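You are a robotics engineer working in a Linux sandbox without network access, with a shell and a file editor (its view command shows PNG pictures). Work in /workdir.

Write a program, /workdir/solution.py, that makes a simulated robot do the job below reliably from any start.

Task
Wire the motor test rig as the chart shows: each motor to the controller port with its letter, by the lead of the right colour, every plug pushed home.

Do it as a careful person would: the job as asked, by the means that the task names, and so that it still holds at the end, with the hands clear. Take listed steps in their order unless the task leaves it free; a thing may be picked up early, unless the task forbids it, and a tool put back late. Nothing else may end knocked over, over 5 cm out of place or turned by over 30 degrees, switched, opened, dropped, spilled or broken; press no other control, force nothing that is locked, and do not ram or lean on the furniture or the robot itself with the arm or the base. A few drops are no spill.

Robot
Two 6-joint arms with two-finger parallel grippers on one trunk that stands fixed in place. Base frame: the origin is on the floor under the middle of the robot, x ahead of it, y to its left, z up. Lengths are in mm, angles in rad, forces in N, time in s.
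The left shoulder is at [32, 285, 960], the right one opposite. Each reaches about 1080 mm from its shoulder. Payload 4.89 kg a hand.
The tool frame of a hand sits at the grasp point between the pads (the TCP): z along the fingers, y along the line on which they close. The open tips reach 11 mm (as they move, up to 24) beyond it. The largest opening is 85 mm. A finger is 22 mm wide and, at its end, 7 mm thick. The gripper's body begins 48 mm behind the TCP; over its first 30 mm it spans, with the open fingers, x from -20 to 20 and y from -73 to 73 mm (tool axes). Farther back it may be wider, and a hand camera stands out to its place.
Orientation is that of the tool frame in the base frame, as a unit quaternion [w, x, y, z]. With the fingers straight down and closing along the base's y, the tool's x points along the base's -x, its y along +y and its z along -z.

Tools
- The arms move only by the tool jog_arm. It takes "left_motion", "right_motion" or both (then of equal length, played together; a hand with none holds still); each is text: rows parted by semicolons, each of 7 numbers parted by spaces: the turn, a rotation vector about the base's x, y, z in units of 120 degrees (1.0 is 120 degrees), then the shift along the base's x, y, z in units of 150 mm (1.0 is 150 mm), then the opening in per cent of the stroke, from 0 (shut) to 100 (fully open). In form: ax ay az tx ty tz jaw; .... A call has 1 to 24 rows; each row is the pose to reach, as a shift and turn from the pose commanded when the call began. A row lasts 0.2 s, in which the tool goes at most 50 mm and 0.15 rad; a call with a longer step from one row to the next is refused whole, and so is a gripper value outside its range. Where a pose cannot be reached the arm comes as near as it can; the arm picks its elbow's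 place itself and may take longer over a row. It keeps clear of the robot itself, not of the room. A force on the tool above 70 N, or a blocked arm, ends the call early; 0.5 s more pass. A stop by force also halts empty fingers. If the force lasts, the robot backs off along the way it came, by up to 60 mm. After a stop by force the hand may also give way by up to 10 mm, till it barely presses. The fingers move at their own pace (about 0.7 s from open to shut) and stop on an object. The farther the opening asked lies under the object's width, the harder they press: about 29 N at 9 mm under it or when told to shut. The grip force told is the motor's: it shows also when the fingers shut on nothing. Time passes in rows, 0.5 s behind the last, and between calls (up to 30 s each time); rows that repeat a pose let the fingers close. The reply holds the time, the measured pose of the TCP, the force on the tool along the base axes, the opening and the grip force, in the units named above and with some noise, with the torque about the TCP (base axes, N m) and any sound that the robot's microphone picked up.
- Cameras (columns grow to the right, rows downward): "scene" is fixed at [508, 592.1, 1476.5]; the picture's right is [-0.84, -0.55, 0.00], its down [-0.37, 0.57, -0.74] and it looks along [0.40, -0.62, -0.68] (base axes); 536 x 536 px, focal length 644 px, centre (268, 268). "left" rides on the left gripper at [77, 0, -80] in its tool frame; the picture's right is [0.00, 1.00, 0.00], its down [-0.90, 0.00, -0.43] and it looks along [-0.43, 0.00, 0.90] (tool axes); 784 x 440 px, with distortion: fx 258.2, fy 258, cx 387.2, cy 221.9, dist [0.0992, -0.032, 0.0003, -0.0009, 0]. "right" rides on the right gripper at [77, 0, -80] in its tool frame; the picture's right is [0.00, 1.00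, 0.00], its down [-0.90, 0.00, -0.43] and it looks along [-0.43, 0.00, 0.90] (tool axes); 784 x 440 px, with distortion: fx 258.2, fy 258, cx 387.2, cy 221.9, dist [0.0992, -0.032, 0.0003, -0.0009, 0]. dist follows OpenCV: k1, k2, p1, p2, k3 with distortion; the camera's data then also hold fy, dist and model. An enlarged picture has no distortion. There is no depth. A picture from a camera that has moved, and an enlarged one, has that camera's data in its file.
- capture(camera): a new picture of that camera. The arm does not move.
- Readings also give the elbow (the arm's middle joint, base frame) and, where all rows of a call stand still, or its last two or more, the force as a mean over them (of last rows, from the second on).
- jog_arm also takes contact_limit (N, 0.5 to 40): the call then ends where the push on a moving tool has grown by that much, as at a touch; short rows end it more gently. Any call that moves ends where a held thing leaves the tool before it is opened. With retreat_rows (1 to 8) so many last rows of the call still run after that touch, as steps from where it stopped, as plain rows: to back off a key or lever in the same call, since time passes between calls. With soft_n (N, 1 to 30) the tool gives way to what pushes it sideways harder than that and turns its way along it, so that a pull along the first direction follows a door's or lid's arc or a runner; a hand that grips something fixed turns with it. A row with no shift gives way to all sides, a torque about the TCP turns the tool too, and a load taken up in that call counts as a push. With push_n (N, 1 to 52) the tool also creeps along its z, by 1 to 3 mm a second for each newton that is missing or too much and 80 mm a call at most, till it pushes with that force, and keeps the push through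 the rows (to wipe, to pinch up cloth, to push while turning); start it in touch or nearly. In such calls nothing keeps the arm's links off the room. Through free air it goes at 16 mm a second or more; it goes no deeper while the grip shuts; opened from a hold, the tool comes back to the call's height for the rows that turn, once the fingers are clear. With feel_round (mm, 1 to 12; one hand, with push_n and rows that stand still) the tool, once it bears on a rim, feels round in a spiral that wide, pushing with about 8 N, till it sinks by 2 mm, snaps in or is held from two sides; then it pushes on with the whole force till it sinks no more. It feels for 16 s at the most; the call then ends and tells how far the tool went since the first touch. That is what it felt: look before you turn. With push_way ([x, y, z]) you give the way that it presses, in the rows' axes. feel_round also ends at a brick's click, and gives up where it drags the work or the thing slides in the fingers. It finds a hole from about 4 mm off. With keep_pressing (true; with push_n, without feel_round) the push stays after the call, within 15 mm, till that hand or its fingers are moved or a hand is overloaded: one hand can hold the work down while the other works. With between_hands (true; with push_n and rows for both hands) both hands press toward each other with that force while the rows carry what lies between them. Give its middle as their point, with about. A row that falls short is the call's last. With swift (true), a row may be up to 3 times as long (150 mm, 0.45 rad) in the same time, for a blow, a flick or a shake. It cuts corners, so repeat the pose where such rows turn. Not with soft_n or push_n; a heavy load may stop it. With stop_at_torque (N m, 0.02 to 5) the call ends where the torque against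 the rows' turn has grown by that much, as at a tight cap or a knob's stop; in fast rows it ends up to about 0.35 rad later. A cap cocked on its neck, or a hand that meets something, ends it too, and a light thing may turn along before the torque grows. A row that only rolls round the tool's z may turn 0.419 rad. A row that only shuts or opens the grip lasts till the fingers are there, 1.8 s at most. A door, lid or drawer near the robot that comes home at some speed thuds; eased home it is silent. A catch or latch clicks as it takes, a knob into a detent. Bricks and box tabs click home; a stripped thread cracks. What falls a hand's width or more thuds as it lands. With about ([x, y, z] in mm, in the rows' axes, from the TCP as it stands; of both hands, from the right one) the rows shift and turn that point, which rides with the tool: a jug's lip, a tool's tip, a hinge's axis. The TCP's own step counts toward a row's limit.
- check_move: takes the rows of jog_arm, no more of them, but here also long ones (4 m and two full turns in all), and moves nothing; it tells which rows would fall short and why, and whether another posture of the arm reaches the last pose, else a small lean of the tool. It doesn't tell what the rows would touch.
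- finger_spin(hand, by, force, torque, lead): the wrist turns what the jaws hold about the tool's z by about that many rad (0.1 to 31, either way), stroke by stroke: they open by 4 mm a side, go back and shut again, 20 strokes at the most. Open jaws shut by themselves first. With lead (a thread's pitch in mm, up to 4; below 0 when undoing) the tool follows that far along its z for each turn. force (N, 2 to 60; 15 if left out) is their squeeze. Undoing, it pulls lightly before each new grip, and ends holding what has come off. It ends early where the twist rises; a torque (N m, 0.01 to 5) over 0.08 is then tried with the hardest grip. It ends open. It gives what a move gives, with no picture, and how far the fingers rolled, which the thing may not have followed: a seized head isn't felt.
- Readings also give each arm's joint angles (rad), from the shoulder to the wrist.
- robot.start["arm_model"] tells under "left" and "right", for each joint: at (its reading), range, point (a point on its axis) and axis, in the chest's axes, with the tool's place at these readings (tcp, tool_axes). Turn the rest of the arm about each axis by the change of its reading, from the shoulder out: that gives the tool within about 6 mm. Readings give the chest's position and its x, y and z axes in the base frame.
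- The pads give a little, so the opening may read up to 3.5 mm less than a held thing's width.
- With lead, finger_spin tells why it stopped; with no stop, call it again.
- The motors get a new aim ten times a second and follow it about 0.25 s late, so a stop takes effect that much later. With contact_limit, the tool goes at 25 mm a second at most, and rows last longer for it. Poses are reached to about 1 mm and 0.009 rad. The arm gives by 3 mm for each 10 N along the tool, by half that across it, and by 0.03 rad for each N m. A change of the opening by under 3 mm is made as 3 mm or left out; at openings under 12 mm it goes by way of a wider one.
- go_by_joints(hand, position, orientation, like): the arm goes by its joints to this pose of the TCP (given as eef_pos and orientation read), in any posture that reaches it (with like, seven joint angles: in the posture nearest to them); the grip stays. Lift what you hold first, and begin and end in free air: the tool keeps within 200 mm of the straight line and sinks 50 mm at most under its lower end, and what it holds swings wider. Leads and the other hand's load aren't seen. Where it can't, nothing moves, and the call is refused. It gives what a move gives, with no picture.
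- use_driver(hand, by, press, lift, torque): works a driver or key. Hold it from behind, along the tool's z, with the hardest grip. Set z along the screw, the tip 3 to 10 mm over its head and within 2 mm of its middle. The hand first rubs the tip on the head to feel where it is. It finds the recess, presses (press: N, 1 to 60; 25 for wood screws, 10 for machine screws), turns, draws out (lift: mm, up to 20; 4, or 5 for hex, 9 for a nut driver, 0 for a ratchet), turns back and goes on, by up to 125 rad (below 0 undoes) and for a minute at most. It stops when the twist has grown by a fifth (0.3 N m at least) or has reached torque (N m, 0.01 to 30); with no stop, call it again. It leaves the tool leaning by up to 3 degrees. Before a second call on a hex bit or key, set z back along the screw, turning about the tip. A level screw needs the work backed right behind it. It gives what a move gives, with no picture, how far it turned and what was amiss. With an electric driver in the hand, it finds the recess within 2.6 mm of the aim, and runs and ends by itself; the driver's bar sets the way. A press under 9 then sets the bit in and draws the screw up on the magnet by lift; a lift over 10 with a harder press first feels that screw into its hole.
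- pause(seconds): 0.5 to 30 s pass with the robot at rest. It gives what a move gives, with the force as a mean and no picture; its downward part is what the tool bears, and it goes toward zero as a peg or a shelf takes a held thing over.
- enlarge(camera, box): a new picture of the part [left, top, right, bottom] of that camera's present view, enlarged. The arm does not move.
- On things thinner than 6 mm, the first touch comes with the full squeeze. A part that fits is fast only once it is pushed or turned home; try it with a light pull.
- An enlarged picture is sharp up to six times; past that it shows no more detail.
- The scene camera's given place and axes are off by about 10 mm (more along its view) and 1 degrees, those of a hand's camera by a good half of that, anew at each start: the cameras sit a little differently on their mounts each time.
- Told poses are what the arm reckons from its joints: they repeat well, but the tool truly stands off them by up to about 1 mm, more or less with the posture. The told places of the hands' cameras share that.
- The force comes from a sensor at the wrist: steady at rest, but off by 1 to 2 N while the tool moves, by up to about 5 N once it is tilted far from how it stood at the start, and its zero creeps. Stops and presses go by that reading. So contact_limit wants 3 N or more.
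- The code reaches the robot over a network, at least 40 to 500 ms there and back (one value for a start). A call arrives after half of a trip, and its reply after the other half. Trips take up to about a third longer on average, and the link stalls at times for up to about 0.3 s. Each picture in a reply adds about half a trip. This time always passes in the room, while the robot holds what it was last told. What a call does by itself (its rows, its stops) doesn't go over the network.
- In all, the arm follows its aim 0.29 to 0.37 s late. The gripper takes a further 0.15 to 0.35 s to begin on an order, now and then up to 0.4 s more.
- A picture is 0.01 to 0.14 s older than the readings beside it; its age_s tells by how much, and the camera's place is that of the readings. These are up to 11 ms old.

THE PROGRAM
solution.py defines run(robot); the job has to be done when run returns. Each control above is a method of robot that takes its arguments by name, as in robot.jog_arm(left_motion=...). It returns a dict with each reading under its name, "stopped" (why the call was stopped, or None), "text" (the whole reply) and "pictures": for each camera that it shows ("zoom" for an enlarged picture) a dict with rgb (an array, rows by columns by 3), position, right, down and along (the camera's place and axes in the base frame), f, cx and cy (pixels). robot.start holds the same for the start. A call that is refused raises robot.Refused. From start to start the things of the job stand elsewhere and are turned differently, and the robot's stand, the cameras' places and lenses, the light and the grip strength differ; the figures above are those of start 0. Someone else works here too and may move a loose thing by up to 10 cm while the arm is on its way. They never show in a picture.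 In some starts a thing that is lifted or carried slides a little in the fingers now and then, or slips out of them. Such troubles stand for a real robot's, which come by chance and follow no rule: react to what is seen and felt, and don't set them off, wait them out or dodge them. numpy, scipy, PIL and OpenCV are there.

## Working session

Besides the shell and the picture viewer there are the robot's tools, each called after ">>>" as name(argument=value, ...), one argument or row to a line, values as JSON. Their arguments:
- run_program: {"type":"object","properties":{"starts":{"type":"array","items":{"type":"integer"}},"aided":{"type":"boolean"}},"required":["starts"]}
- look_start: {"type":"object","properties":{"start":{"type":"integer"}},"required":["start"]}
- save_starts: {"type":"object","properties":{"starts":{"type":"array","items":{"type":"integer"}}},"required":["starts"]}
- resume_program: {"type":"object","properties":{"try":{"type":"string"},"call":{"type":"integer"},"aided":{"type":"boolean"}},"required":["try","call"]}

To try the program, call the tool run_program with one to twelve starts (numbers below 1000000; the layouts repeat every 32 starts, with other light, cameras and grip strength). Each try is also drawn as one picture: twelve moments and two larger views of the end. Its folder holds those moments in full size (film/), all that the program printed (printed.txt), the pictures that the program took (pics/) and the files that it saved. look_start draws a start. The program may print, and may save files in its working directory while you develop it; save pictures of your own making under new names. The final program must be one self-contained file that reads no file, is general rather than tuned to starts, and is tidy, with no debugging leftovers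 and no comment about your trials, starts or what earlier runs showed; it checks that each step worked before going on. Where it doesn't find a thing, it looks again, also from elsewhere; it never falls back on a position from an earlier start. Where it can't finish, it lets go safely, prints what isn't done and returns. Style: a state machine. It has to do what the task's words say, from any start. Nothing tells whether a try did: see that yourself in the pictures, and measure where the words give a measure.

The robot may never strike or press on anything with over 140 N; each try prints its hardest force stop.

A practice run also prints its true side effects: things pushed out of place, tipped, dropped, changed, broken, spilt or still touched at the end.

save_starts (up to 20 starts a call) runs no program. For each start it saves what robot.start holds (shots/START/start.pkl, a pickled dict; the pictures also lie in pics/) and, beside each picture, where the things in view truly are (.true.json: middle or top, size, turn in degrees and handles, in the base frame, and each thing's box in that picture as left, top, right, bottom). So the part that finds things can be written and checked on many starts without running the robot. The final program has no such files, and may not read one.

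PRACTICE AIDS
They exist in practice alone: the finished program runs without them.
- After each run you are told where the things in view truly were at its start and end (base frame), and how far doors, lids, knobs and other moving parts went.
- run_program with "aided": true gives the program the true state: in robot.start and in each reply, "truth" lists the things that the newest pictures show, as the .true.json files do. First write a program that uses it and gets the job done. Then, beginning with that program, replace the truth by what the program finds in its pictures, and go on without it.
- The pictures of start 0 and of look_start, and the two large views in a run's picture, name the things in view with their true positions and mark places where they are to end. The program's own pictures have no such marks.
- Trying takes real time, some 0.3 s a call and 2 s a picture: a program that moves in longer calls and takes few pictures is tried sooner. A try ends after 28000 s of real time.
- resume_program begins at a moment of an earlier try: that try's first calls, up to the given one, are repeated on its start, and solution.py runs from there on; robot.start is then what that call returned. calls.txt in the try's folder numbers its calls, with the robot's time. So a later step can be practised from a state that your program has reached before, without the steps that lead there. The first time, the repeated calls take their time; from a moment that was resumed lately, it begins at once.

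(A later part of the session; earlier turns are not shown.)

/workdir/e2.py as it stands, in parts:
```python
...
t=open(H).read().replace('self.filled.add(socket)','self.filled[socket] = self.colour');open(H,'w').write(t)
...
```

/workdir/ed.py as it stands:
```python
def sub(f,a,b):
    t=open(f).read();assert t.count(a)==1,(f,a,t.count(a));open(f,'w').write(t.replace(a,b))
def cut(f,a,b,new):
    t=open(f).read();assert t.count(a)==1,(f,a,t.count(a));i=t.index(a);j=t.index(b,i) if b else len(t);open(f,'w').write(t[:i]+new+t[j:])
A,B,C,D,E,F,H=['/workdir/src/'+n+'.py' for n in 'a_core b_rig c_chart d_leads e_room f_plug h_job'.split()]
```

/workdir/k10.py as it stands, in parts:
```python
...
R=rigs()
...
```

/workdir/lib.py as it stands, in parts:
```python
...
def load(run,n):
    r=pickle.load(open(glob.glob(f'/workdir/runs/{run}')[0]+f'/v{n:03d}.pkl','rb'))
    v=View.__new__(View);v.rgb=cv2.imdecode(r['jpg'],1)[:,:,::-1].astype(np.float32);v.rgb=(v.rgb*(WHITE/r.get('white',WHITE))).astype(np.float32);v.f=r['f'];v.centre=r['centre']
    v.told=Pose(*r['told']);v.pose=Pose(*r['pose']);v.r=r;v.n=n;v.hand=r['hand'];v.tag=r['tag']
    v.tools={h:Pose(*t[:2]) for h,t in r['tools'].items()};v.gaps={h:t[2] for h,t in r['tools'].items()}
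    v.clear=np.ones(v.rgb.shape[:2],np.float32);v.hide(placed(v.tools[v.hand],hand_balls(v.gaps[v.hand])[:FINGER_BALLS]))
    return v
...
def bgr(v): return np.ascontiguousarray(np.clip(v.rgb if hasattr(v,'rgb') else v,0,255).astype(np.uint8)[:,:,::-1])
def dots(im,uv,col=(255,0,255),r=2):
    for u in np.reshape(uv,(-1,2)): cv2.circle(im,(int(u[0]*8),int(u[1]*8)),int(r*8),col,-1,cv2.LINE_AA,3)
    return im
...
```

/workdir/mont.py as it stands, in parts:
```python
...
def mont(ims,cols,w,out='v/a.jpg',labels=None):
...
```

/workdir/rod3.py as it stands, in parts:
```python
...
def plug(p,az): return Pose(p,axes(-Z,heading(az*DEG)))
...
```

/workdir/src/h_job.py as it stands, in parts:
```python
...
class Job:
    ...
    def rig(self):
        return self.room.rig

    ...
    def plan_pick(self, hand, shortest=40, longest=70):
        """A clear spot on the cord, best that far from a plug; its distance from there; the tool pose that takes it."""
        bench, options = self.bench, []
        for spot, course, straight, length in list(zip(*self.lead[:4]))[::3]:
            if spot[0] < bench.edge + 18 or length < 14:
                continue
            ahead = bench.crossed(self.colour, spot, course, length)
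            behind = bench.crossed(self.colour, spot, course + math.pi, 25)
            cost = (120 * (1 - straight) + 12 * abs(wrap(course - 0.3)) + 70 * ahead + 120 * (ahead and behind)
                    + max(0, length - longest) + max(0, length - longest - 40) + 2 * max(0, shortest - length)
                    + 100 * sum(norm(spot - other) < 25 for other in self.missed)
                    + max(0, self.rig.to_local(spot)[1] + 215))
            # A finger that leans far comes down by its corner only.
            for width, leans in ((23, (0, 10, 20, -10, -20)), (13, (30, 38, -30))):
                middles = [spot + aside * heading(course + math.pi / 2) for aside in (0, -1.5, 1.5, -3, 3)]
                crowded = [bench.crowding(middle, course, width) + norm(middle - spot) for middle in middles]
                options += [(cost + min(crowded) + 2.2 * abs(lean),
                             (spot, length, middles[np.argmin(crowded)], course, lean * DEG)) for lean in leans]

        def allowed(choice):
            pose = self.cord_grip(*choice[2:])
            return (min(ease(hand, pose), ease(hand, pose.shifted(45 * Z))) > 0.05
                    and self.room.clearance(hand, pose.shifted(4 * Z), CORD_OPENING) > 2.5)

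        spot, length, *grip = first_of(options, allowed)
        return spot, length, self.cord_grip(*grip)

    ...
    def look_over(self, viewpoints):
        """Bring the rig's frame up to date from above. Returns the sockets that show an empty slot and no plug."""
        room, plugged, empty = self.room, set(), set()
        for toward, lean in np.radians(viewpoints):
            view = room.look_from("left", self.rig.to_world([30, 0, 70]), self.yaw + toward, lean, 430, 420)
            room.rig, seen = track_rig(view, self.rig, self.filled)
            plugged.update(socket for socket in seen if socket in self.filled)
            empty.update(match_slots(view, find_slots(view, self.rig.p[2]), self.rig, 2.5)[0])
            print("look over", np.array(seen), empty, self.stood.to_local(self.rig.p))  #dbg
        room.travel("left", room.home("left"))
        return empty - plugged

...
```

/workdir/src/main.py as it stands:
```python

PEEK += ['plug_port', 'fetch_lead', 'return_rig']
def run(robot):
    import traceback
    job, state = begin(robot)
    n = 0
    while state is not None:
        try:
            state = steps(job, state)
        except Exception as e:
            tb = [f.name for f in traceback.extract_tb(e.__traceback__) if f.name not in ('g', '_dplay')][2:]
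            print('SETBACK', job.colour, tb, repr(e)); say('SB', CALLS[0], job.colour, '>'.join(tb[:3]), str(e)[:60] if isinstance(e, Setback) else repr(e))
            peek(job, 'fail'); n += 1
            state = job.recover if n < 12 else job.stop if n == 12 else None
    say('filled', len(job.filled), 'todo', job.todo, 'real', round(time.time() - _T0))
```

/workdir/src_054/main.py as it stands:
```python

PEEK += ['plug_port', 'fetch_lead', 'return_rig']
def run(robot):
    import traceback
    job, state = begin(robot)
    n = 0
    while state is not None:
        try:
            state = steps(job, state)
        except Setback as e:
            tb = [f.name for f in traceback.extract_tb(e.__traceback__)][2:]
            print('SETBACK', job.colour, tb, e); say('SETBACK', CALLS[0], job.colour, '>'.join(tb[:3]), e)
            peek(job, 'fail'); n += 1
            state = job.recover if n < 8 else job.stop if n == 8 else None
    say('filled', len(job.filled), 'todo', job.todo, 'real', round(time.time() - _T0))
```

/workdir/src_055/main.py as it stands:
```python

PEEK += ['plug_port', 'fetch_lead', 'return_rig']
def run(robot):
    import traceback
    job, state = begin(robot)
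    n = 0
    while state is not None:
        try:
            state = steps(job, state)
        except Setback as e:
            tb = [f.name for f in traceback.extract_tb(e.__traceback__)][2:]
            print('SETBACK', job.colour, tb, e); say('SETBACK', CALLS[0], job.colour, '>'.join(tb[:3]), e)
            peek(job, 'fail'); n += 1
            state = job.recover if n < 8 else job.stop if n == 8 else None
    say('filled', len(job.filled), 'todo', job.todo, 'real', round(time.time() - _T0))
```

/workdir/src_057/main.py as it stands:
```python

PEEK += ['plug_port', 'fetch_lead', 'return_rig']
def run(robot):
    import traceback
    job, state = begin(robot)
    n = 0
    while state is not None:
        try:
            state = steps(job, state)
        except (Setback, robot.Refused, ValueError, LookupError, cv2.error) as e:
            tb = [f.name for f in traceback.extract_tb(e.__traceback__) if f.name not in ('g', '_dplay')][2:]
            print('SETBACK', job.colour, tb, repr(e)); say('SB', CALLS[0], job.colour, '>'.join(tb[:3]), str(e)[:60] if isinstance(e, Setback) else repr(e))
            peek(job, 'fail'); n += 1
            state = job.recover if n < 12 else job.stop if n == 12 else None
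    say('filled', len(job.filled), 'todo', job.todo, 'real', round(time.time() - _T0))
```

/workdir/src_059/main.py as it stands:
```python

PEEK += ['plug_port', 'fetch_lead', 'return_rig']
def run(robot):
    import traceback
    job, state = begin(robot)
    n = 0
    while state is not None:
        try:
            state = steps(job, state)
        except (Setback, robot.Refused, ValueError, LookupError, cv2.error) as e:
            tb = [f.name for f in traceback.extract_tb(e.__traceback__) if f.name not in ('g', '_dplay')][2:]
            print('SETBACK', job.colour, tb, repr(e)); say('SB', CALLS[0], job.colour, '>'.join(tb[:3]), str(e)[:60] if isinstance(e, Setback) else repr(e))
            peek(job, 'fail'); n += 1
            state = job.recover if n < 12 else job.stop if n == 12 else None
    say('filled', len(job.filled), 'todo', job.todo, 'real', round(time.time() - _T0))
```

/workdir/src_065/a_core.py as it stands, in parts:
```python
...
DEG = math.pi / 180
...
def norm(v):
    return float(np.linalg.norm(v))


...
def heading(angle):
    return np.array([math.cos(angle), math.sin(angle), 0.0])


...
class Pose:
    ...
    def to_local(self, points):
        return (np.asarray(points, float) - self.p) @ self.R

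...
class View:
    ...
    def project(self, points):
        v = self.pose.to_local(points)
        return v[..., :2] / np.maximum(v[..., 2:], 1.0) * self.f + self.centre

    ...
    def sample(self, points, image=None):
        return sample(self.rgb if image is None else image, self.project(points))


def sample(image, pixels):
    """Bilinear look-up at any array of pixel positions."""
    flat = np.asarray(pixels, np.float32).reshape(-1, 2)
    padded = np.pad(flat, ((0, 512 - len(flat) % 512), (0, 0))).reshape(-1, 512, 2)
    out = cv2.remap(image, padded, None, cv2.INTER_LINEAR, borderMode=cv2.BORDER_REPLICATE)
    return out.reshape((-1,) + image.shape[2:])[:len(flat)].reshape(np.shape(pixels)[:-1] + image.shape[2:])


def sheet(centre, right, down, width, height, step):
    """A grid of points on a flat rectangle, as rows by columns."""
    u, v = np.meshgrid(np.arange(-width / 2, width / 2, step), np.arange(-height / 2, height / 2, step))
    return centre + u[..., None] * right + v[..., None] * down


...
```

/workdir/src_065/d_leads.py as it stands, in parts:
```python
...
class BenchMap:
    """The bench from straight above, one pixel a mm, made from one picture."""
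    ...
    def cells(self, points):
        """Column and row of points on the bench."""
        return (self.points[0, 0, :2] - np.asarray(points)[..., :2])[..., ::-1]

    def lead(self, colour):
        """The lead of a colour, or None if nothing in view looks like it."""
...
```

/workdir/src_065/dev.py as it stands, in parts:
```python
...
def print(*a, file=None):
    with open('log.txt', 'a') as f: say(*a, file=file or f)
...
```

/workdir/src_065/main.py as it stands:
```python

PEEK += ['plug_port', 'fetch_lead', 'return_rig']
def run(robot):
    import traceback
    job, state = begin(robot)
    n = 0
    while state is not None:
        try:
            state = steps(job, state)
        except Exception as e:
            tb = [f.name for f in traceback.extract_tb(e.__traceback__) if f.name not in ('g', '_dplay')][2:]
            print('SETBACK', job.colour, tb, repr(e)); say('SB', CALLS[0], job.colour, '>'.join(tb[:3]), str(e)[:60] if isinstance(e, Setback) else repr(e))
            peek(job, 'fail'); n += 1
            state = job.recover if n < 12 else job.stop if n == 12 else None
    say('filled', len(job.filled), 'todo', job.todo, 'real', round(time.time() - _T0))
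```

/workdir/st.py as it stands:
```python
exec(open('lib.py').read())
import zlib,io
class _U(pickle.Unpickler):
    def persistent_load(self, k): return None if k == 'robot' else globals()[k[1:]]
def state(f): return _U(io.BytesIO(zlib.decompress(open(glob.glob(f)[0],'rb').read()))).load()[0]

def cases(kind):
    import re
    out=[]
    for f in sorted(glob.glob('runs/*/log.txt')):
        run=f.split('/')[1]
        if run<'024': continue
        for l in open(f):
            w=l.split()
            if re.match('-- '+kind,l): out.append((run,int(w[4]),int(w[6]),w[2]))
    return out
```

View /workdir/v/a.jpg

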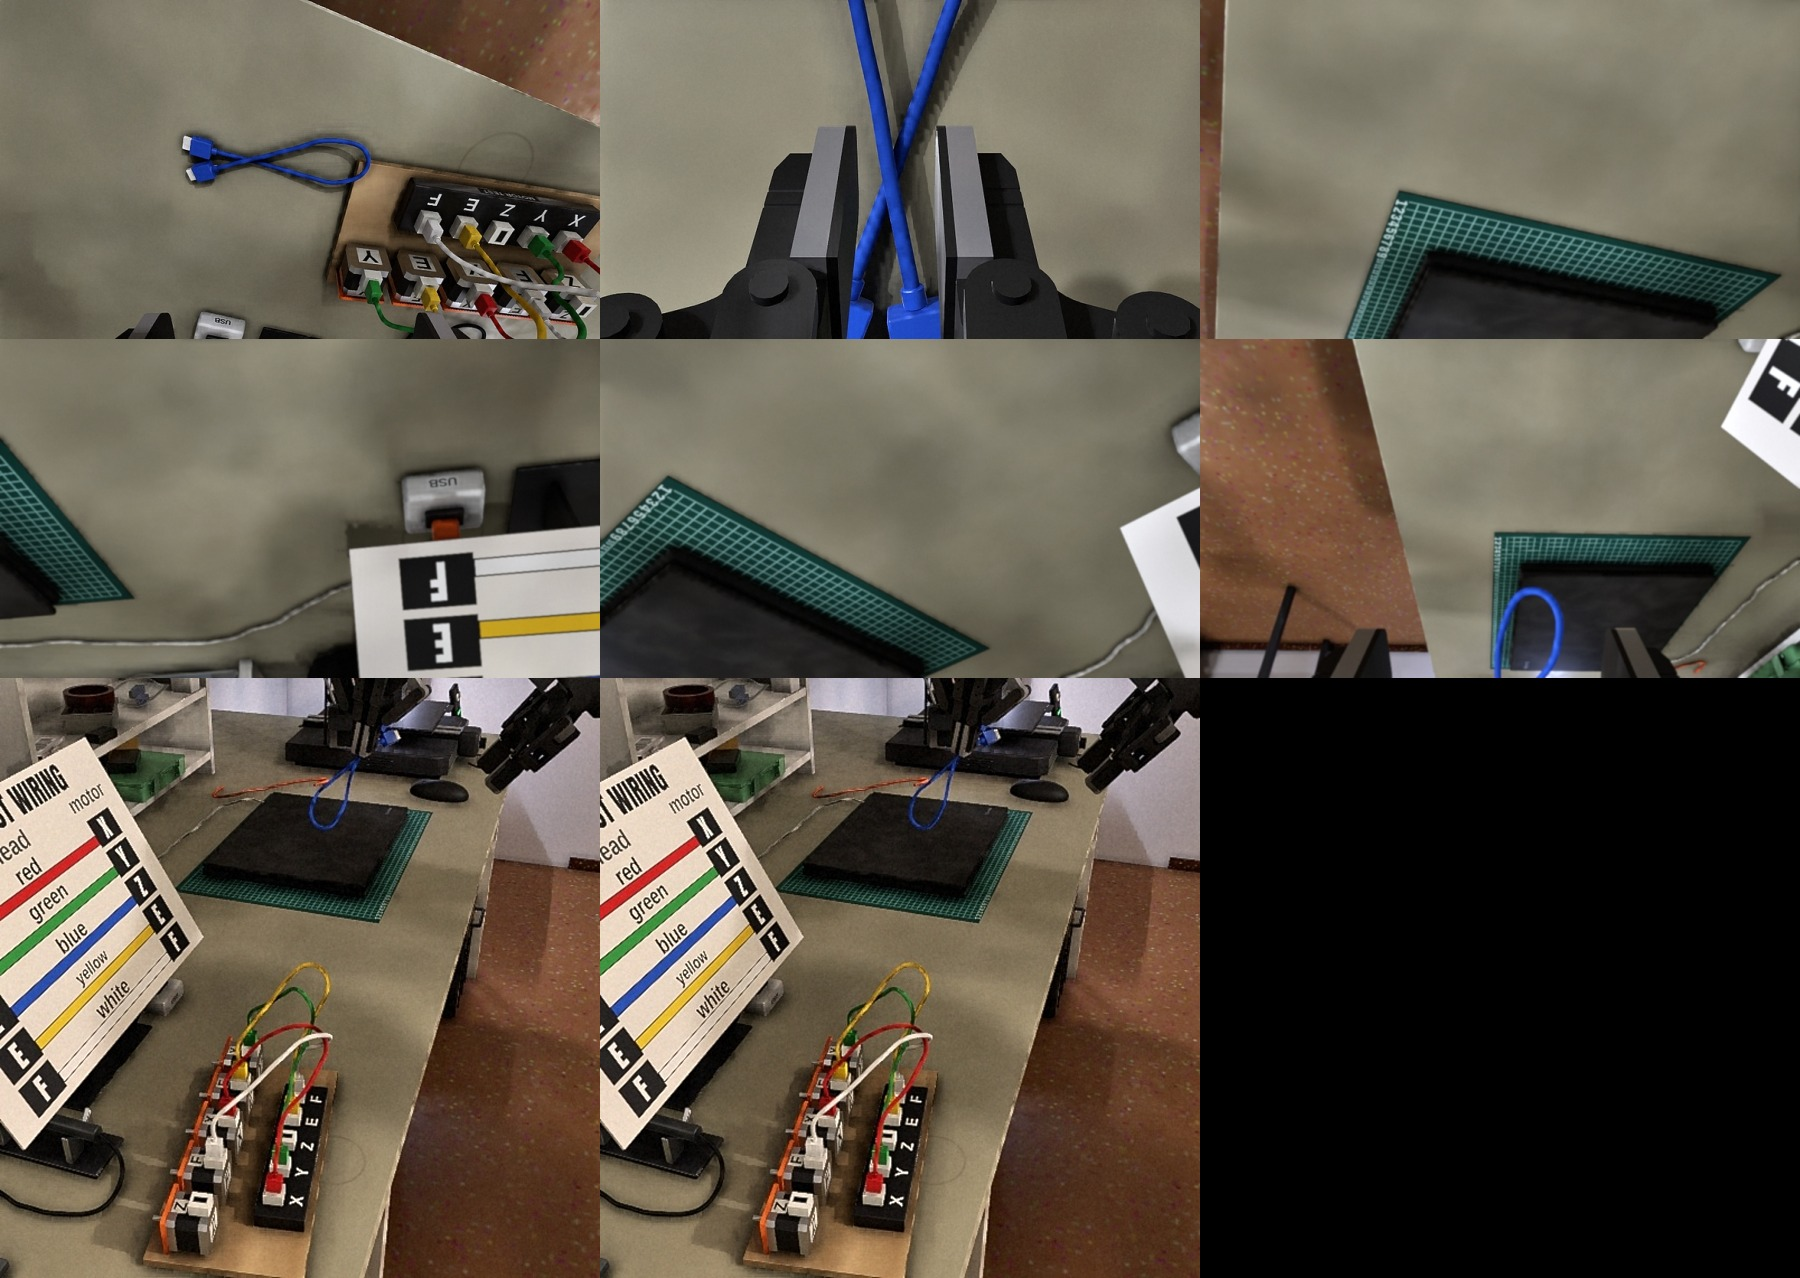

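```bash
cd /workdir; cat src/d_leads.py; grep -h "^lead\|^touch" runs/066_start148/log.txt | tail -4
```

```text
# ---------------------------------------------------------------- leads on the bench

def hue_gap(rgb, colour):
    """Angle between each pixel's colour and a given one."""
    length = np.linalg.norm(rgb, axis=-1) + 1e-3
    return np.arccos(np.clip(rgb @ unit(colour).astype(np.float32) / length, -1, 1))


def ground(level, scale):
    """The median of a 0..1 image over some 50 mm round each pixel."""
    shrink = min(1.0, 0.5 / scale)
    small = cv2.resize(np.clip(level, 0, 1) * 255, None, fx=shrink, fy=shrink, interpolation=cv2.INTER_AREA)
    small = cv2.medianBlur(small.astype(np.uint8), max(3, int(50 * scale * shrink) | 1))
    return cv2.resize(small.astype(np.float32) / 255, level.shape[::-1])


def lead_map(rgb, colour, scale):
    """How much each pixel looks like a slim thing of this colour (0..1), at scale pixels per mm."""
    rgb = blur(rgb, max(0.6, 0.4 * scale))
    gap = hue_gap(rgb, COLOURS[colour])
    if colour == "white":
        level = rgb.min(2) / (1.3 * WHITE) / (1 + (gap / (7 * DEG)) ** 2)
        return np.clip(np.log((level + 0.02) / np.maximum(ground(level, scale) + 0.02, 0.18)) / 0.7, 0, 1)
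    level = np.clip(rgb.max(2) / (0.1 * WHITE) - 0.6, 0, 1) / (1 + (gap / (11 * DEG)) ** 4)
    return np.clip(level - ground(level, scale), 0, 1)


FAR = 170  # no point of a cord is farther from a plug


def spread(seeds, mask):
    """Distance in pixels from the seeds, measured inside the mask."""
    distance = np.where(seeds, 0, FAR).astype(np.float32)
    reached = seeds.astype(np.uint8)
    for step in range(1, FAR):
        grown = cv2.dilate(reached, disc(1) if step % 3 else None) & mask
        distance[(grown > 0) & (reached == 0)] = step
        reached |= grown
    return distance


# Points along a cord; there, its azimuth toward the nearer plug, its straightness and its length to that plug;
# whether part of the lead is under the rig; how much it looks like a whole lead.
Lead = collections.namedtuple("Lead", "spots courses straight from_plug pinned score")


class BenchMap:
    """The bench from straight above, one pixel a mm, made from one picture."""

    def __init__(self, view, centre, rig, chart):
        self.points = sheet(np.r_[centre[:2], rig.p[2] + 2], -Y, -X, 720, 520, 1.0)
        rgb, self.seen = view.sample(self.points), view.shows(self.points)
        outline = self.cells(view.on_level(view.project(rig.to_world(RIG_CORNERS)), rig.p[2]))
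        self.rig = cv2.fillConvexPoly(np.zeros(self.seen.shape, np.uint8), cv2.convexHull(outline.astype(np.int32)), 1)
        paper = chart @ CHART_SHEET[0]
        eye = paper.to_local(view.pose.p)
        enter, leave = crossing(eye, paper.to_local(self.points) - eye, np.add(CHART_SHEET[1], 3))
        self.seen &= (self.rig == 0) & ((enter > leave) | (leave < 0))
        plain = self.seen & (hue_gap(rgb, COLOURS["white"]) < 12 * DEG)
        if plain.sum() < 2000:
            raise Setback("the picture does not show the bench")
        bench = np.median(rgb[plain], axis=0)
        rgb[~self.seen] = bench
        self.maps = {c: lead_map(rgb, c, 1.0) for c in COLOURS}
        self.masks = {c: (m > 0.5).astype(np.uint8) for c, m in self.maps.items()}
        leads = np.maximum.reduce(list(self.masks.values()))
        outside, inside = (cv2.distanceTransform(mask, cv2.DIST_L2, 5) for mask in (1 - leads, leads))
        self.free = np.where(leads, 0.5 - inside, outside - 0.5)  # mm to the nearest lead
        rgb = blur(rgb, 2.0)
        floor = (rgb @ [1.0, -1.25, 0] > 0) & self.seen
        beyond = floor.sum(1) > np.maximum(0.55 * self.seen.sum(1), 40)
        self.edge = self.points[beyond, 0, 0].max(initial=0.0)
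        self.bare = self.seen & (hue_gap(rgb, bench) < 8 * DEG) & (rgb.max(2) > 0.4 * bench.max()) & (self.free > 1)

    def cells(self, points):
        """Column and row of points on the bench."""
        return (self.points[0, 0, :2] - np.asarray(points)[..., :2])[..., ::-1]

    def lead(self, colour):
        """The lead of a colour, or None if nothing in view looks like it."""
        own = cv2.morphologyEx(self.masks[colour], cv2.MORPH_CLOSE, disc(1))
        others = np.maximum.reduce([m for c, m in self.masks.items() if c != colour])
        bridged = cv2.morphologyEx(cv2.dilate(own, disc(2)), cv2.MORPH_CLOSE, disc(9))
        joined = own | cv2.dilate(others, disc(2)) & bridged
        thickness = cv2.distanceTransform(own, cv2.DIST_L2, 5)
        plugs = cv2.morphologyEx(own, cv2.MORPH_OPEN, disc(5))
        level = blur(self.maps[colour], 1.5)
        gy, gx = np.gradient(level)
        xx, yy, xy = blur(gx * gx, 4), blur(gy * gy, 4), blur(gx * gy, 4)
        across = 0.5 * np.arctan2(2 * xy, xx - yy)
        straight = np.hypot(xx - yy, 2 * xy) / (xx + yy + 1e-6)
        cell = np.stack(np.meshgrid(np.arange(own.shape[1]), np.arange(own.shape[0])), -1)
        step = np.stack([np.cos(across), np.sin(across)], -1)
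        cord = ((level >= sample(level, cell + step)) & (level >= sample(level, cell - step)) & (straight > 0.5)
                & (thickness > 0.9) & (cv2.dilate(plugs, disc(3)) == 0))
        white = colour == "white"  # as are the bench's edge and much else in the room
        cord &= self.points[..., 0] > (self.edge + 7) * white
        labels, count = ndimage.label(joined | cv2.dilate(self.rig, disc(3)), np.ones((3, 3)))
        length, bulk = (np.bincount(labels[m > 0], minlength=count + 1) for m in (cord, plugs))
        score = np.minimum(length, 280) - 0.3 * np.abs(bulk - 600) - 1000 * (bulk < 120)
        score[0] = -np.inf
        best = score.argmax()
        pinned = bool(np.any(labels[self.rig > 0] == best))
        if score[best] < -30 or length[best] < (25 if pinned and not white else 70):
            return None
        whole = (labels == best) & joined
        rows, columns = np.nonzero(whole)
        cut = np.s_[rows.min():rows.max() + 1, columns.min():columns.max() + 1]
        from_plug = np.zeros(own.shape)
        from_plug[cut] = spread(plugs[cut] & whole[cut], whole[cut])
        cord &= (whole > 0) & (from_plug < FAR)
        spots, distance = self.points[cord], from_plug[cord]
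        courses = -across[cord]
        apart = spots[None] - spots[:, None]
        ahead = apart[..., 0] * np.cos(courses)[:, None] + apart[..., 1] * np.sin(courses)[:, None]
        rising = np.sum(ahead * (distance - distance[:, None]) * (np.linalg.norm(apart, axis=2) < 8), axis=1) > 0
        return Lead(spots, wrap(courses + math.pi * rising), straight[cord], distance, pinned, score[best])

    def unfit(self, colour, later):
        """How bad each pixel is as a place for the lead of a colour; it may lie on leads that are taken later."""
        own, beneath = (cv2.dilate(np.maximum.reduce([self.masks[c] for c in colours]), disc(7)) > 0
                        for colours in ([colour], [colour, *later]))
        taken = cv2.dilate(np.where(self.bare | own, 0, np.where(beneath, 0.25, 1)).astype(np.float32), disc(5))
        return taken + np.float32(4) * ((cv2.dilate(self.rig, disc(20)) > 0) | (self.points[..., 0] < self.edge + 20))

    def crowding(self, middle, course, width):
        """How much leads hinder fingers set down round a point: under them, or more than one between them."""
        across = heading(course + math.pi / 2)
        free = sample(self.free, self.cells(sheet(middle + 0.5 * across, across, heading(course), 30, width, 1.0)))
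        room = min(free[:, :8].min(), free[:, -8:].min())
        return 20 * max(0, 4 - room) ** 2 + 2000 * max(0, np.mean(free[:, 8:-8] < 0) - 0.42)

    def crossed(self, colour, spot, course, length):
        """Whether another lead crosses the cord between a spot and its plug."""
        cells = self.cells(spot + np.arange(0, length + 15, 2.0)[:, None] * heading(course))
        return any(np.sum(sample(mask, cells)) > 1 for c, mask in self.masks.items() if c not in (colour, "white"))


def hooked_lead(views, colour, others, points, level):
    """Those of the points that lie on another lead which hangs on the lead of this colour; the bench is at level."""
    scales = [view.scale(points.mean(0)) for view in views]
    maps = {c: [cv2.dilate(lead_map(view.rgb, c, scale), disc(2 * scale)) for view, scale in zip(views, scales)]
            for c in (colour, *others)}

    def aloft(tints):
        found = points
        for view, tint in zip(views, tints):
            found = found[view.shows(found) & (view.sample(found, tint) > 0.5)]
        for (view, _), (other, tint) in itertools.permutations(zip(views, tints), 2):
            below = view.on_level(view.project(found), level)
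            found = found[~other.shows(below) | (other.sample(below, cv2.dilate(tint, disc(2))) < 0.3)]
        return found

    own, hooked = aloft(maps[colour]), points[:0]
    for c in others if len(own) else ():
        found = aloft([tint * (1 - mine) for tint, mine in zip(maps[c], maps[colour])])
        apart = cKDTree(own).query(found)[0]
        if len(found) > 20: print("  aloft", c, len(own), len(found), np.sum(apart < 25), np.sum(apart < 60))  #dbg
        if np.sum(apart < 25) > 12 and len(found) > max(70, len(hooked)):
            hooked = found
    return hooked
lead 233 True []
touch 1.6587530888696165 lean 29.99999999999999 [ -20.15 -245.79    2.  ]
lead 229 False []
touch 1.6835551585608073 lean 0.0 [ -18.47 -407.27    2.  ]
```

```bash
cd /workdir; cat > t75.py <<'E'
exec(open('st.py').read())
import multiprocessing as mp
def strands(self, colour, spot, course):
    across = heading(course + math.pi / 2)
    return sample(self.masks[colour].astype(np.float32), self.cells(sheet(spot + 0.5 * across, across, heading(course), 18, 40, 1.0))).sum(1).mean()
def do(c):
    run,call,pic,colour=c
    try:
        j=state(f'runs/{run}/state_{call:03d}_pick_cord.bin');v=load(run,pic-1)
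        j.bench=BenchMap(v,v.r['target'],j.rig,j.room.chart);j.lead=j.bench.lead(colour)
        spot,length,pose=j.plan_pick('right')
    except Exception as e: return None
    k=np.linalg.norm(j.lead.spots-spot,axis=1).argmin()
    w=strands(j.bench,colour,spot,j.lead.courses[k])
    far=[strands(j.bench,colour,s,c) for s,c,l in zip(j.lead.spots[::5],j.lead.courses[::5],j.lead.from_plug[::5]) if l>30]
    im=np.clip(v.sample(sheet(spot,heading(j.lead.courses[k]+math.pi/2),heading(j.lead.courses[k]),120,120,.5)),0,255).astype(np.uint8)[:,:,::-1].copy()
    cv2.rectangle(im,(120-18,120-40),(120+18,120+40),(255,0,255))
    return c,w,np.median(far),length,im
C=[c for c in cases('pick_cord') if c[0]>'057']
with mp.Pool(2) as p: R=[r for r in p.map(do,C) if r]
print(len(C),len(R),np.percentile([r[1] for r in R],[0,5,50,90,95,99,100]),np.percentile([r[1]/r[2] for r in R],[0,5,50,90,95,99,100]))
R.sort(key=lambda r:-r[1]/r[2])
mont([r[4] for r in R[:18]],6,240,labels=[f'{r[0][0][9:]} {r[1]:.1f} {r[2]:.1f} {r[3]:.0f}' for r in R[:18]])
E
time python3 t75.py
```

```text
301 301 [1.93 2.58 3.41 5.3  5.5  5.94 8.31] [0.78 0.9  0.98 1.03 1.04 1.09 2.16]
real	1m20.899s
user	2m29.186s
sys	0m4.405s
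```

View /workdir/v/a.jpg

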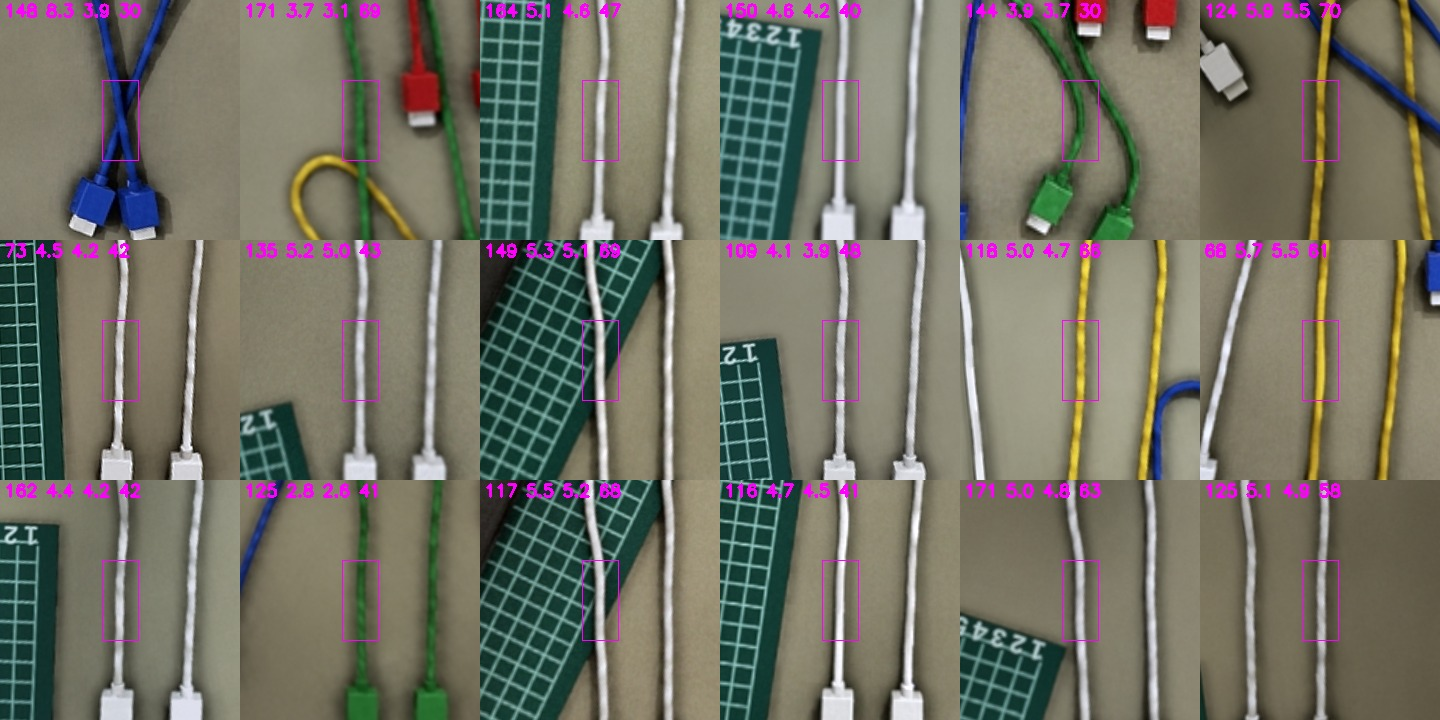

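```bash
cd /workdir; cat > e71.py <<'E'
from ed import *
sub(D,'''    def crossed(self, colour, spot''','''    def doubled(self, colour, spot, course):
        """How much wider than one strand a lead is round a spot, as where it crosses itself."""
        strip = sheet(spot, heading(course + math.pi / 2), heading(course), 18, 40, 1.0)
        return max(0.0, sample(self.masks[colour], self.cells(strip)).sum(1).mean() - 6.3)

    def crossed(self, colour, spot''')
sub(H,'''                    + max(0, self.rig.to_local(spot)[1] + 215))''','''                    + 200 * bench.doubled(self.colour, spot, course) + max(0, self.rig.to_local(spot)[1] + 215))''')
sub(H,'''Returns the sockets that show an empty slot and no plug."""
        room, plugged, empty = self.room, set(), set()''','''Returns the sockets that show an empty slot and no plug."""
        room, plugged, empty = self.room, set(), collections.Counter()''')
sub(H,'return empty - plugged','return [socket for socket, views in empty.items() if views > 1 and socket not in plugged]')
E
python3 e71.py; cat > t76.py <<'E'
exec(open('st.py').read())
run,call,pic,colour='066_start148',381,87,'blue'
j=state(f'runs/{run}/state_{call:03d}_pick_cord.bin');v=load(run,pic-1)
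j.bench=BenchMap(v,v.r['target'],j.rig,j.room.chart);j.lead=j.bench.lead(colour)
spot,length,pose=j.plan_pick('right');print(spot,length,math.acos(-pose.R[2,2])/DEG)
mont([dots(bgr(v),v.project(spot),r=3)],1,784)
E
python3 t76.py
```

```text
[811.57  86.67 751.32] 120.0 0.0
```

```bash
cd /workdir; awk 'length>120 && !/#dbg$/' src/[a-h]_*.py; ./mk.py src/main.py runs/066_start148/state_379_find_lead.bin && python3 -c "import solution" && echo ok
```

```text
ok
```

>>> resume_program(
  try="066_start148",
  call=379,
)

```text
start 148: the program ran to its end; ended at 834 s after 85 calls; force stops 0; side effects: none; picture: runs/067_start148/film.png
truly, at the start (base frame, mm): red lead middle [784.0, 70.0, 752.0]; red plug middle [872.0, 39.0, 755.0], turned -32.0 degrees; red plug middle [855.0, 10.0, 755.0], turned -15.0 degrees; green lead middle [888.0, -19.0, 754.0]; green plug middle [941.0, 60.0, 755.0], turned 116.0 degrees; green plug middle [977.0, 19.0, 755.0], turned 128.0 degrees; blue lead middle [889.0, -60.0, 754.0]; blue plug middle [981.0, -59.0, 755.0], turned 172.0 degrees; blue plug middle [979.0, -76.0, 755.0], turned 25.0 degrees; yellow lead middle [987.0, -132.0, 752.0]; yellow plug middle [1073.0, -168.0, 755.0], turned -41.0 degrees; yellow plug middle [1055.0, -196.0, 755.0], turned -14.0 degrees; white lead middle [913.0, -238.0, 752.0]; white plug middle [1003.0, -210.0, 755.0], turned 0.0 degrees; white plug middle [1006.0, -244.0, 755.0], turned 13.0 degrees
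truly, at the end (base frame, mm): red lead middle [839.0, 274.0, 876.0]; red plug middle [894.0, 266.0, 822.0], turned 98.0 degrees; red plug middle [823.0, 327.0, 798.0], turned 100.0 degrees; green lead middle [846.0, 210.0, 882.0]; green plug middle [913.0, 153.0, 822.0], turned 98.0 degrees; green plug middle [829.0, 291.0, 798.0], turned 99.0 degrees; blue lead middle [843.0, 287.0, 882.0]; blue plug middle [875.0, 378.0, 822.0], turned 101.0 degrees; blue plug middle [835.0, 256.0, 798.0], turned -80.0 degrees; yellow lead middle [851.0, 201.0, 894.0]; yellow plug middle [904.0, 209.0, 822.0], turned 99.0 degrees; yellow plug middle [841.0, 220.0, 798.0], turned 100.0 degrees; white lead middle [829.0, 261.0, 877.0]; white plug middle [884.0, 322.0, 822.0], turned 100.0 degrees; white plug middle [847.0, 185.0, 798.0], turned 101.0 degrees; motor test rig middle [870.0, 262.0, 783.0], turned -80.0 degrees
truly, parts that move: laptop lid turns from 0 (shut) to 115 (open) degrees: -0 at the start, -0 to -0 on the way, -0 at the end
filled 10 todo [] real 1700
```

```bash
cd /workdir; rm -rf src_067; cp -r src src_067; cat mk.py; ./mk.py && python3 -c "import solution" && wc solution.py && grep -n "dbg\|peek\|tru(\|open(\|pickle\|truth\|desc(\|said(\|print(" solution.py; python3 -m pyflakes solution.py 2>&1 | head; awk 'length>120' solution.py; grep -n "#" solution.py | grep -v "# ---" | cut -c1-150
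```

```text
#!/usr/bin/env python3
"""mk.py main.py [state.bin ...]"""
import sys,glob,py_compile
t=''.join(open(f).read() for f in sorted(glob.glob('/workdir/src/[a-h]_*.py')))
if len(sys.argv)==1: t=''.join(l for l in t.splitlines(True) if not l.rstrip().endswith('#dbg'))
if len(sys.argv)>1:
    t+=open('/workdir/src/dev.py').read()
    if len(sys.argv)>2: t+='RESUME = %r\n'%[open(glob.glob(a)[0],'rb').read() for a in sys.argv[2:]]
    t+=open(sys.argv[1]).read()
open('/workdir/solution.py','w').write(t);py_compile.compile('/workdir/solution.py',doraise=True)
  2198  14073 114490 solution.py
2178:            print("Not done: the rig and the chart could not be read.")
2182:                    print(f"Not done: the {colour} lead is not in its {name}.")
2192:            print(f"{state.__name__}: {trouble}")
python3.13: No module named pyflakes
125:SHOULDER = np.array([60.0, -420.0, 960.0])  # of the right arm; the left one is its mirror image
131:THINNEST_CORD, THICKEST_CORD = 1.2, 5.0  # as the opening reads with a cord in the fingers
132:TIP = 23.7  # how far nearly shut fingers reach beyond the TCP
133:FINGER_BALLS = 20  # so many of hand_balls() belong to the fingers
240:WHITE = 200.0  # pictures are balanced so that lit white plastic reads this
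323:        self.gripped = {}  # hand: the width of what it shut on
324:        self.wary = False  # whether longer moves are made slowly, and end at a touch
470:        # The told places of camera and tool differ by a steady bit; pictures are put in the tool's reckoning.
487:BENCH_HEIGHT = 750.0  # first guess; the rig's sockets give the measured one
491:# Socket mouths, ports first, from left to right. Rig frame: on the bench under the middle port, x to the motors.
494:MOTOR_GRIP, MOTOR_DEPTH = (69.5, 0, 61), 43.0  # the TCP's place for lifting the rig, and the width there
497:# Middles and half sizes of the board, the controller, its ports and the motors.
641:        # A plug's middle is known far less well than a slot's.
658:TILE_SPAN, TILE_PITCH = 300.0, 42.3  # between the chart's two columns of letter tiles, and between its rows
659:CHART_SHEET = (Pose([0, -37, 0], np.eye(3)), (212, 152, 5))  # its middle and half size, in the chart's frame
791:FAR = 170  # no point of a cord is farther from a plug
805:# Points along a cord; there, its azimuth toward the nearer plug, its straightness and its length to that plug;
806:# whether part of the lead is under the rig; how much it looks like a whole lead.
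831:        self.free = np.where(leads, 0.5 - inside, outside - 0.5)  # mm to the nearest lead
859:        white = colour == "white"  # as are the bench's edge and much else in the room
1050:# Plug frame: in the middle of the body's front face, z along the blade, x across the broad faces' width.
1055:PINCH = 4.5  # so much of the body's front end is between the right fingers
1058:FLIP = Pose(np.zeros(3), turn(Z * math.pi))  # a plug looks the same from behind
1163:# A plug's pose; by how much (mm) each picture shows it aside of that; the share of its edges found in each.
1296:MOST_SETBACKS = 7  # in the survey, or with one lead, before it is given up
1333:        self.stood = None     # the rig's frame at the start
1334:        self.pinned = None    # colour of the lead for which the rig stands shifted
1335:        self.letters = None   # of the ports and of the motors
1336:        self.wiring = {}      # colour: (index of its port, index of its motor) in SOCKETS
1337:        self.todo = []        # colours, the next one first
1338:        self.filled = {}      # socket: colour of the plug that snapped home in it
1339:        self.seen_at = {}     # colour: where that lead last lay
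1340:        self.colour = self.bench = self.lead = None   # the lead in hand, its bench map and its trace there
1341:        self.crossing = []    # colours of the leads that lay across it
1342:        self.missed = []      # spots where the fingers did not get a cord
1343:        self.held = {}        # hand: the pose of the plug in its fingers, in the tool's frame
1402:            # The left hand comes at the motors from the left, so they are wired from right to left.
1462:            # A finger that leans far comes down by its corner only.
1553:        # The rig is pushed back along its own length, so it is carried nearly that way too.
1660:        # Much else in the room is white, so the white lead counts only where it lay across this one.
1715:            # From a roll beyond 2 rad the wrist would have to unwind by a full turn, with the cord in hand.
1756:            # A plug at rest may hang askew; drawn up a little, it falls into line under its cord.
1800:            # The cord between the hands must stay slack.
2032:        # A plug that has slipped may have left its cord in the fingers.
2094:        # To be lifted, a lead has to leave the fingers with its long end on the camera's side.
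2134:            # Where there is room the fingers open so wide that no plug can jam between them.
2191:        except Exception as trouble:  # whatever went wrong, the hands must not be left holding things
```

```bash
cd /workdir; python3 - <<'E'
import ast,collections
src=open('solution.py').read();t=ast.parse(src)
used=collections.Counter()
for n in ast.walk(t):
    if isinstance(n,ast.Name) and isinstance(n.ctx,ast.Load): used[n.id]+=1
    if isinstance(n,ast.Attribute) and isinstance(n.ctx,ast.Load): used[n.attr]+=1
for n in ast.walk(t):
    if isinstance(n,(ast.FunctionDef,ast.ClassDef)) and not used[n.name] and not n.name.startswith('__'): print('unused def',n.name)
for n in t.body:
    if isinstance(n,ast.Assign):
        for x in ast.walk(n.targets[0]):
            if isinstance(x,ast.Name) and not used[x.id]: print('unused const',x.id)
for f in ast.walk(t):
    if isinstance(f,ast.FunctionDef):
        st={x.id for x in ast.walk(f) if isinstance(x,ast.Name) and isinstance(x.ctx,ast.Store)}|{a.arg for a in f.args.args}
        ld={x.id for x in ast.walk(f) if isinstance(x,ast.Name) and isinstance(x.ctx,ast.Load)}
        u=st-ld-{'_','self'}
        if u: print(f.name,u)
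E
cat src/c_chart.py
```

```text
unused def run


# ---------------------------------------------------------------- letters and the chart

STROKES = {"X": [(0, 0, 1, 1), (1, 0, 0, 1)],
           "Y": [(0, 0, .5, .55), (1, 0, .5, .55), (.5, .55, .5, 1)],
           "Z": [(0, 0, 1, 0), (1, .05, 0, .95), (0, 1, 1, 1)],
           "E": [(0, 0, 0, 1), (0, 0, 1, 0), (0, .5, .9, .5), (0, 1, 1, 1)],
           "F": [(0, 0, 0, 1), (0, 0, 1, 0), (0, .52, .9, .52)]}
LETTERS = list(STROKES)
COLOURS = {"red": (.8, .11, .12), "green": (.19, .57, .24), "blue": (.12, .29, .78), "yellow": (.97, .82, .17),
           "white": (1, 1, 1)}
TILE_SPAN, TILE_PITCH = 300.0, 42.3  # between the chart's two columns of letter tiles, and between its rows
CHART_SHEET = (Pose([0, -37, 0], np.eye(3)), (212, 152, 5))  # its middle and half size, in the chart's frame


def glyph_vector(mask):
    cut = mask[rows.min():rows.max() + 1, columns.min():columns.max() + 1].astype(np.float32)
    small = blur(cv2.resize(cut, (20, 20), interpolation=cv2.INTER_AREA), 1.0)
    return unit(small.ravel() - small.mean())


def letter_scores(ink):
    """How well the main mark in an upright patch (ink is high) fits each letter."""
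    rows, columns = ink.shape
    core = ink[rows // 5:-rows // 5, columns // 5:-columns // 5]
    labels, count = ndimage.label(ink > np.mean(np.percentile(core, [8, 92])))
    inner = labels[rows // 4:-rows // 4, columns // 4:-columns // 4]
    if not count or not inner.any():
        return np.zeros(len(LETTERS))
    mark = glyph_vector(labels == np.bincount(inner[inner > 0]).argmax())
    scores = []
    for letter in LETTERS:
        fits = []
        for width in (34, 60):
            drawn = np.zeros((100, 100), np.uint8)
            for stroke in STROKES[letter]:
                ends = [(int(15 + x * width), int(15 + y * 70)) for x, y in (stroke[:2], stroke[2:])]
                cv2.line(drawn, *ends, 1, 14)
            fits.append(glyph_vector(drawn) @ mark)
        scores.append(max(fits))
    return np.array(scores)


def assign(scores, names, least, what):
    """Give each row of scores its own name; every one has to be a clear reading."""
    rows, columns = linear_sum_assignment(-scores)
    if scores[rows, columns].min() < least or np.sum(scores.argmax(1) != columns) > 1:
        raise Setback(f"could not read {what}")
    return [names[c] for c in columns]


def read_rig(views, rig):
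    """The letters of the five ports and of the five motors, from left to right."""
    right, back = -rig.R[:, 1], rig.R[:, 0]
    ports, motors = np.zeros((2, len(views), 5, len(LETTERS)))
    for (n, view), k in itertools.product(enumerate(views), range(5)):
        patch = sheet(rig.to_world(SOCKETS[k] + [-20, 0, -9]), right, -back, 17, 19, 0.3)
        if view.shows(patch).all():
            ports[n, k] = letter_scores(view.sample(patch).mean(2))
        patch = sheet(rig.to_world(SOCKETS[5 + k] + [-12, 0, -32]), right, -Z, 19, 19, 0.3)
        if view.shows(patch).all() and (view.pose.p - patch[0, 0]) @ back < -60:
            motors[n, k] = letter_scores(-view.sample(patch).mean(2))
    return (assign(ports.max(0), LETTERS, 0.5, "the ports' letters"),
            assign(motors.max(0), LETTERS, 0.5, "the motors' letters"))


def find_tiles(view):
    """Pixel middles of the chart's letter tiles as five rows (top first) of two (left first)."""
    rgb = blur(view.rgb, 0.8)
    paper = cv2.dilate(rgb.mean(2), np.ones((61, 61), np.uint8))
    dark = (rgb.max(2) + np.ptp(rgb, axis=2) < 0.55 * paper).astype(np.uint8)
    contours, tree = cv2.findContours(cv2.morphologyEx(dark, cv2.MORPH_OPEN, disc(1)), cv2.RETR_CCOMP,
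                                      cv2.CHAIN_APPROX_NONE)
    tiles = []
    for contour, links in zip(contours, tree[0] if contours else ()):
        m = cv2.moments(contour)
        if links[3] < 0 <= links[2] and 1e-3 < m["m00"] / view.f ** 2 < 5e-2:
            sides = cv2.minAreaRect(contour)[1]
            if m["m00"] > 0.7 * sides[0] * sides[1] and max(sides) < 2.6 * min(sides):
                tiles.append((m["m10"] / m["m00"], m["m01"] / m["m00"]))
    tiles, columns = np.array(tiles).reshape(-1, 2), []
    height = view.rays(tiles)[:, 2] / np.linalg.norm(view.rays(tiles), axis=1)
    for top, bottom in itertools.permutations(range(len(tiles)), 2):
        line = tiles[bottom] - tiles[top]
        share = (tiles - tiles[top]) @ line / (line @ line)
        off = np.linalg.norm(tiles - tiles[top] - share[:, None] * line, axis=1)
        on = np.flatnonzero((off < 0.03 * norm(line)) & (share > -0.01) & (share < 1.01))
        if height[top] > height[bottom] and len(on) == 5 and np.abs(np.diff(np.sort(share[on])) - 0.25).max() < 0.09:
            columns.append(tiles[on[np.argsort(share[on])]])
    if len(columns) != 2:
        raise Setback("could not find the chart")
    if cross(view.rays(columns[0][2]), view.rays(columns[1][2]))[2] > 0:
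        columns.reverse()
    return np.stack(columns, axis=1)


def read_chart(view):
    """The lead colour for each letter, and the chart's frame (x right, y down the sheet)."""
    pixels = find_tiles(view)
    tiles = np.array([[(side * TILE_SPAN / 2, row * TILE_PITCH, 0) for side in (-1, 1)] for row in range(-2, 3)])
    lens = np.array([[view.f, 0, view.centre[0]], [0, view.f, view.centre[1]], [0, 0, 1]])
    _, rotvec, shift = cv2.solvePnP(tiles.reshape(-1, 3), pixels.reshape(-1, 2), lens, None)
    chart = view.pose @ Pose(shift.ravel(), turn(rotvec))
    right, down = chart.R[:, 0], chart.R[:, 1]
    letters, colours = [], []
    for row in tiles:
        letters.append(np.mean([letter_scores(view.sample(sheet(tile, right, down, 30, 35, 0.5)).mean(2))
                                for tile in chart.to_world(row)], axis=0))
        band = np.median(view.sample(sheet(chart.to_world(row.mean(0)), right, down, 220, 36, 1.5)), axis=1)
        tints = band / np.percentile(band, 90, axis=0)
        stripe = tints[np.argsort(np.ptp(tints, axis=1))[-4:]].mean(0)
        colours.append([unit(stripe) @ unit(c) for c in COLOURS.values()])
    return dict(zip(assign(np.array(letters), LETTERS, 0.5, "the chart's letters"),
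                    assign(np.array(colours), list(COLOURS), 0.9, "the chart's colours"))), chart
```

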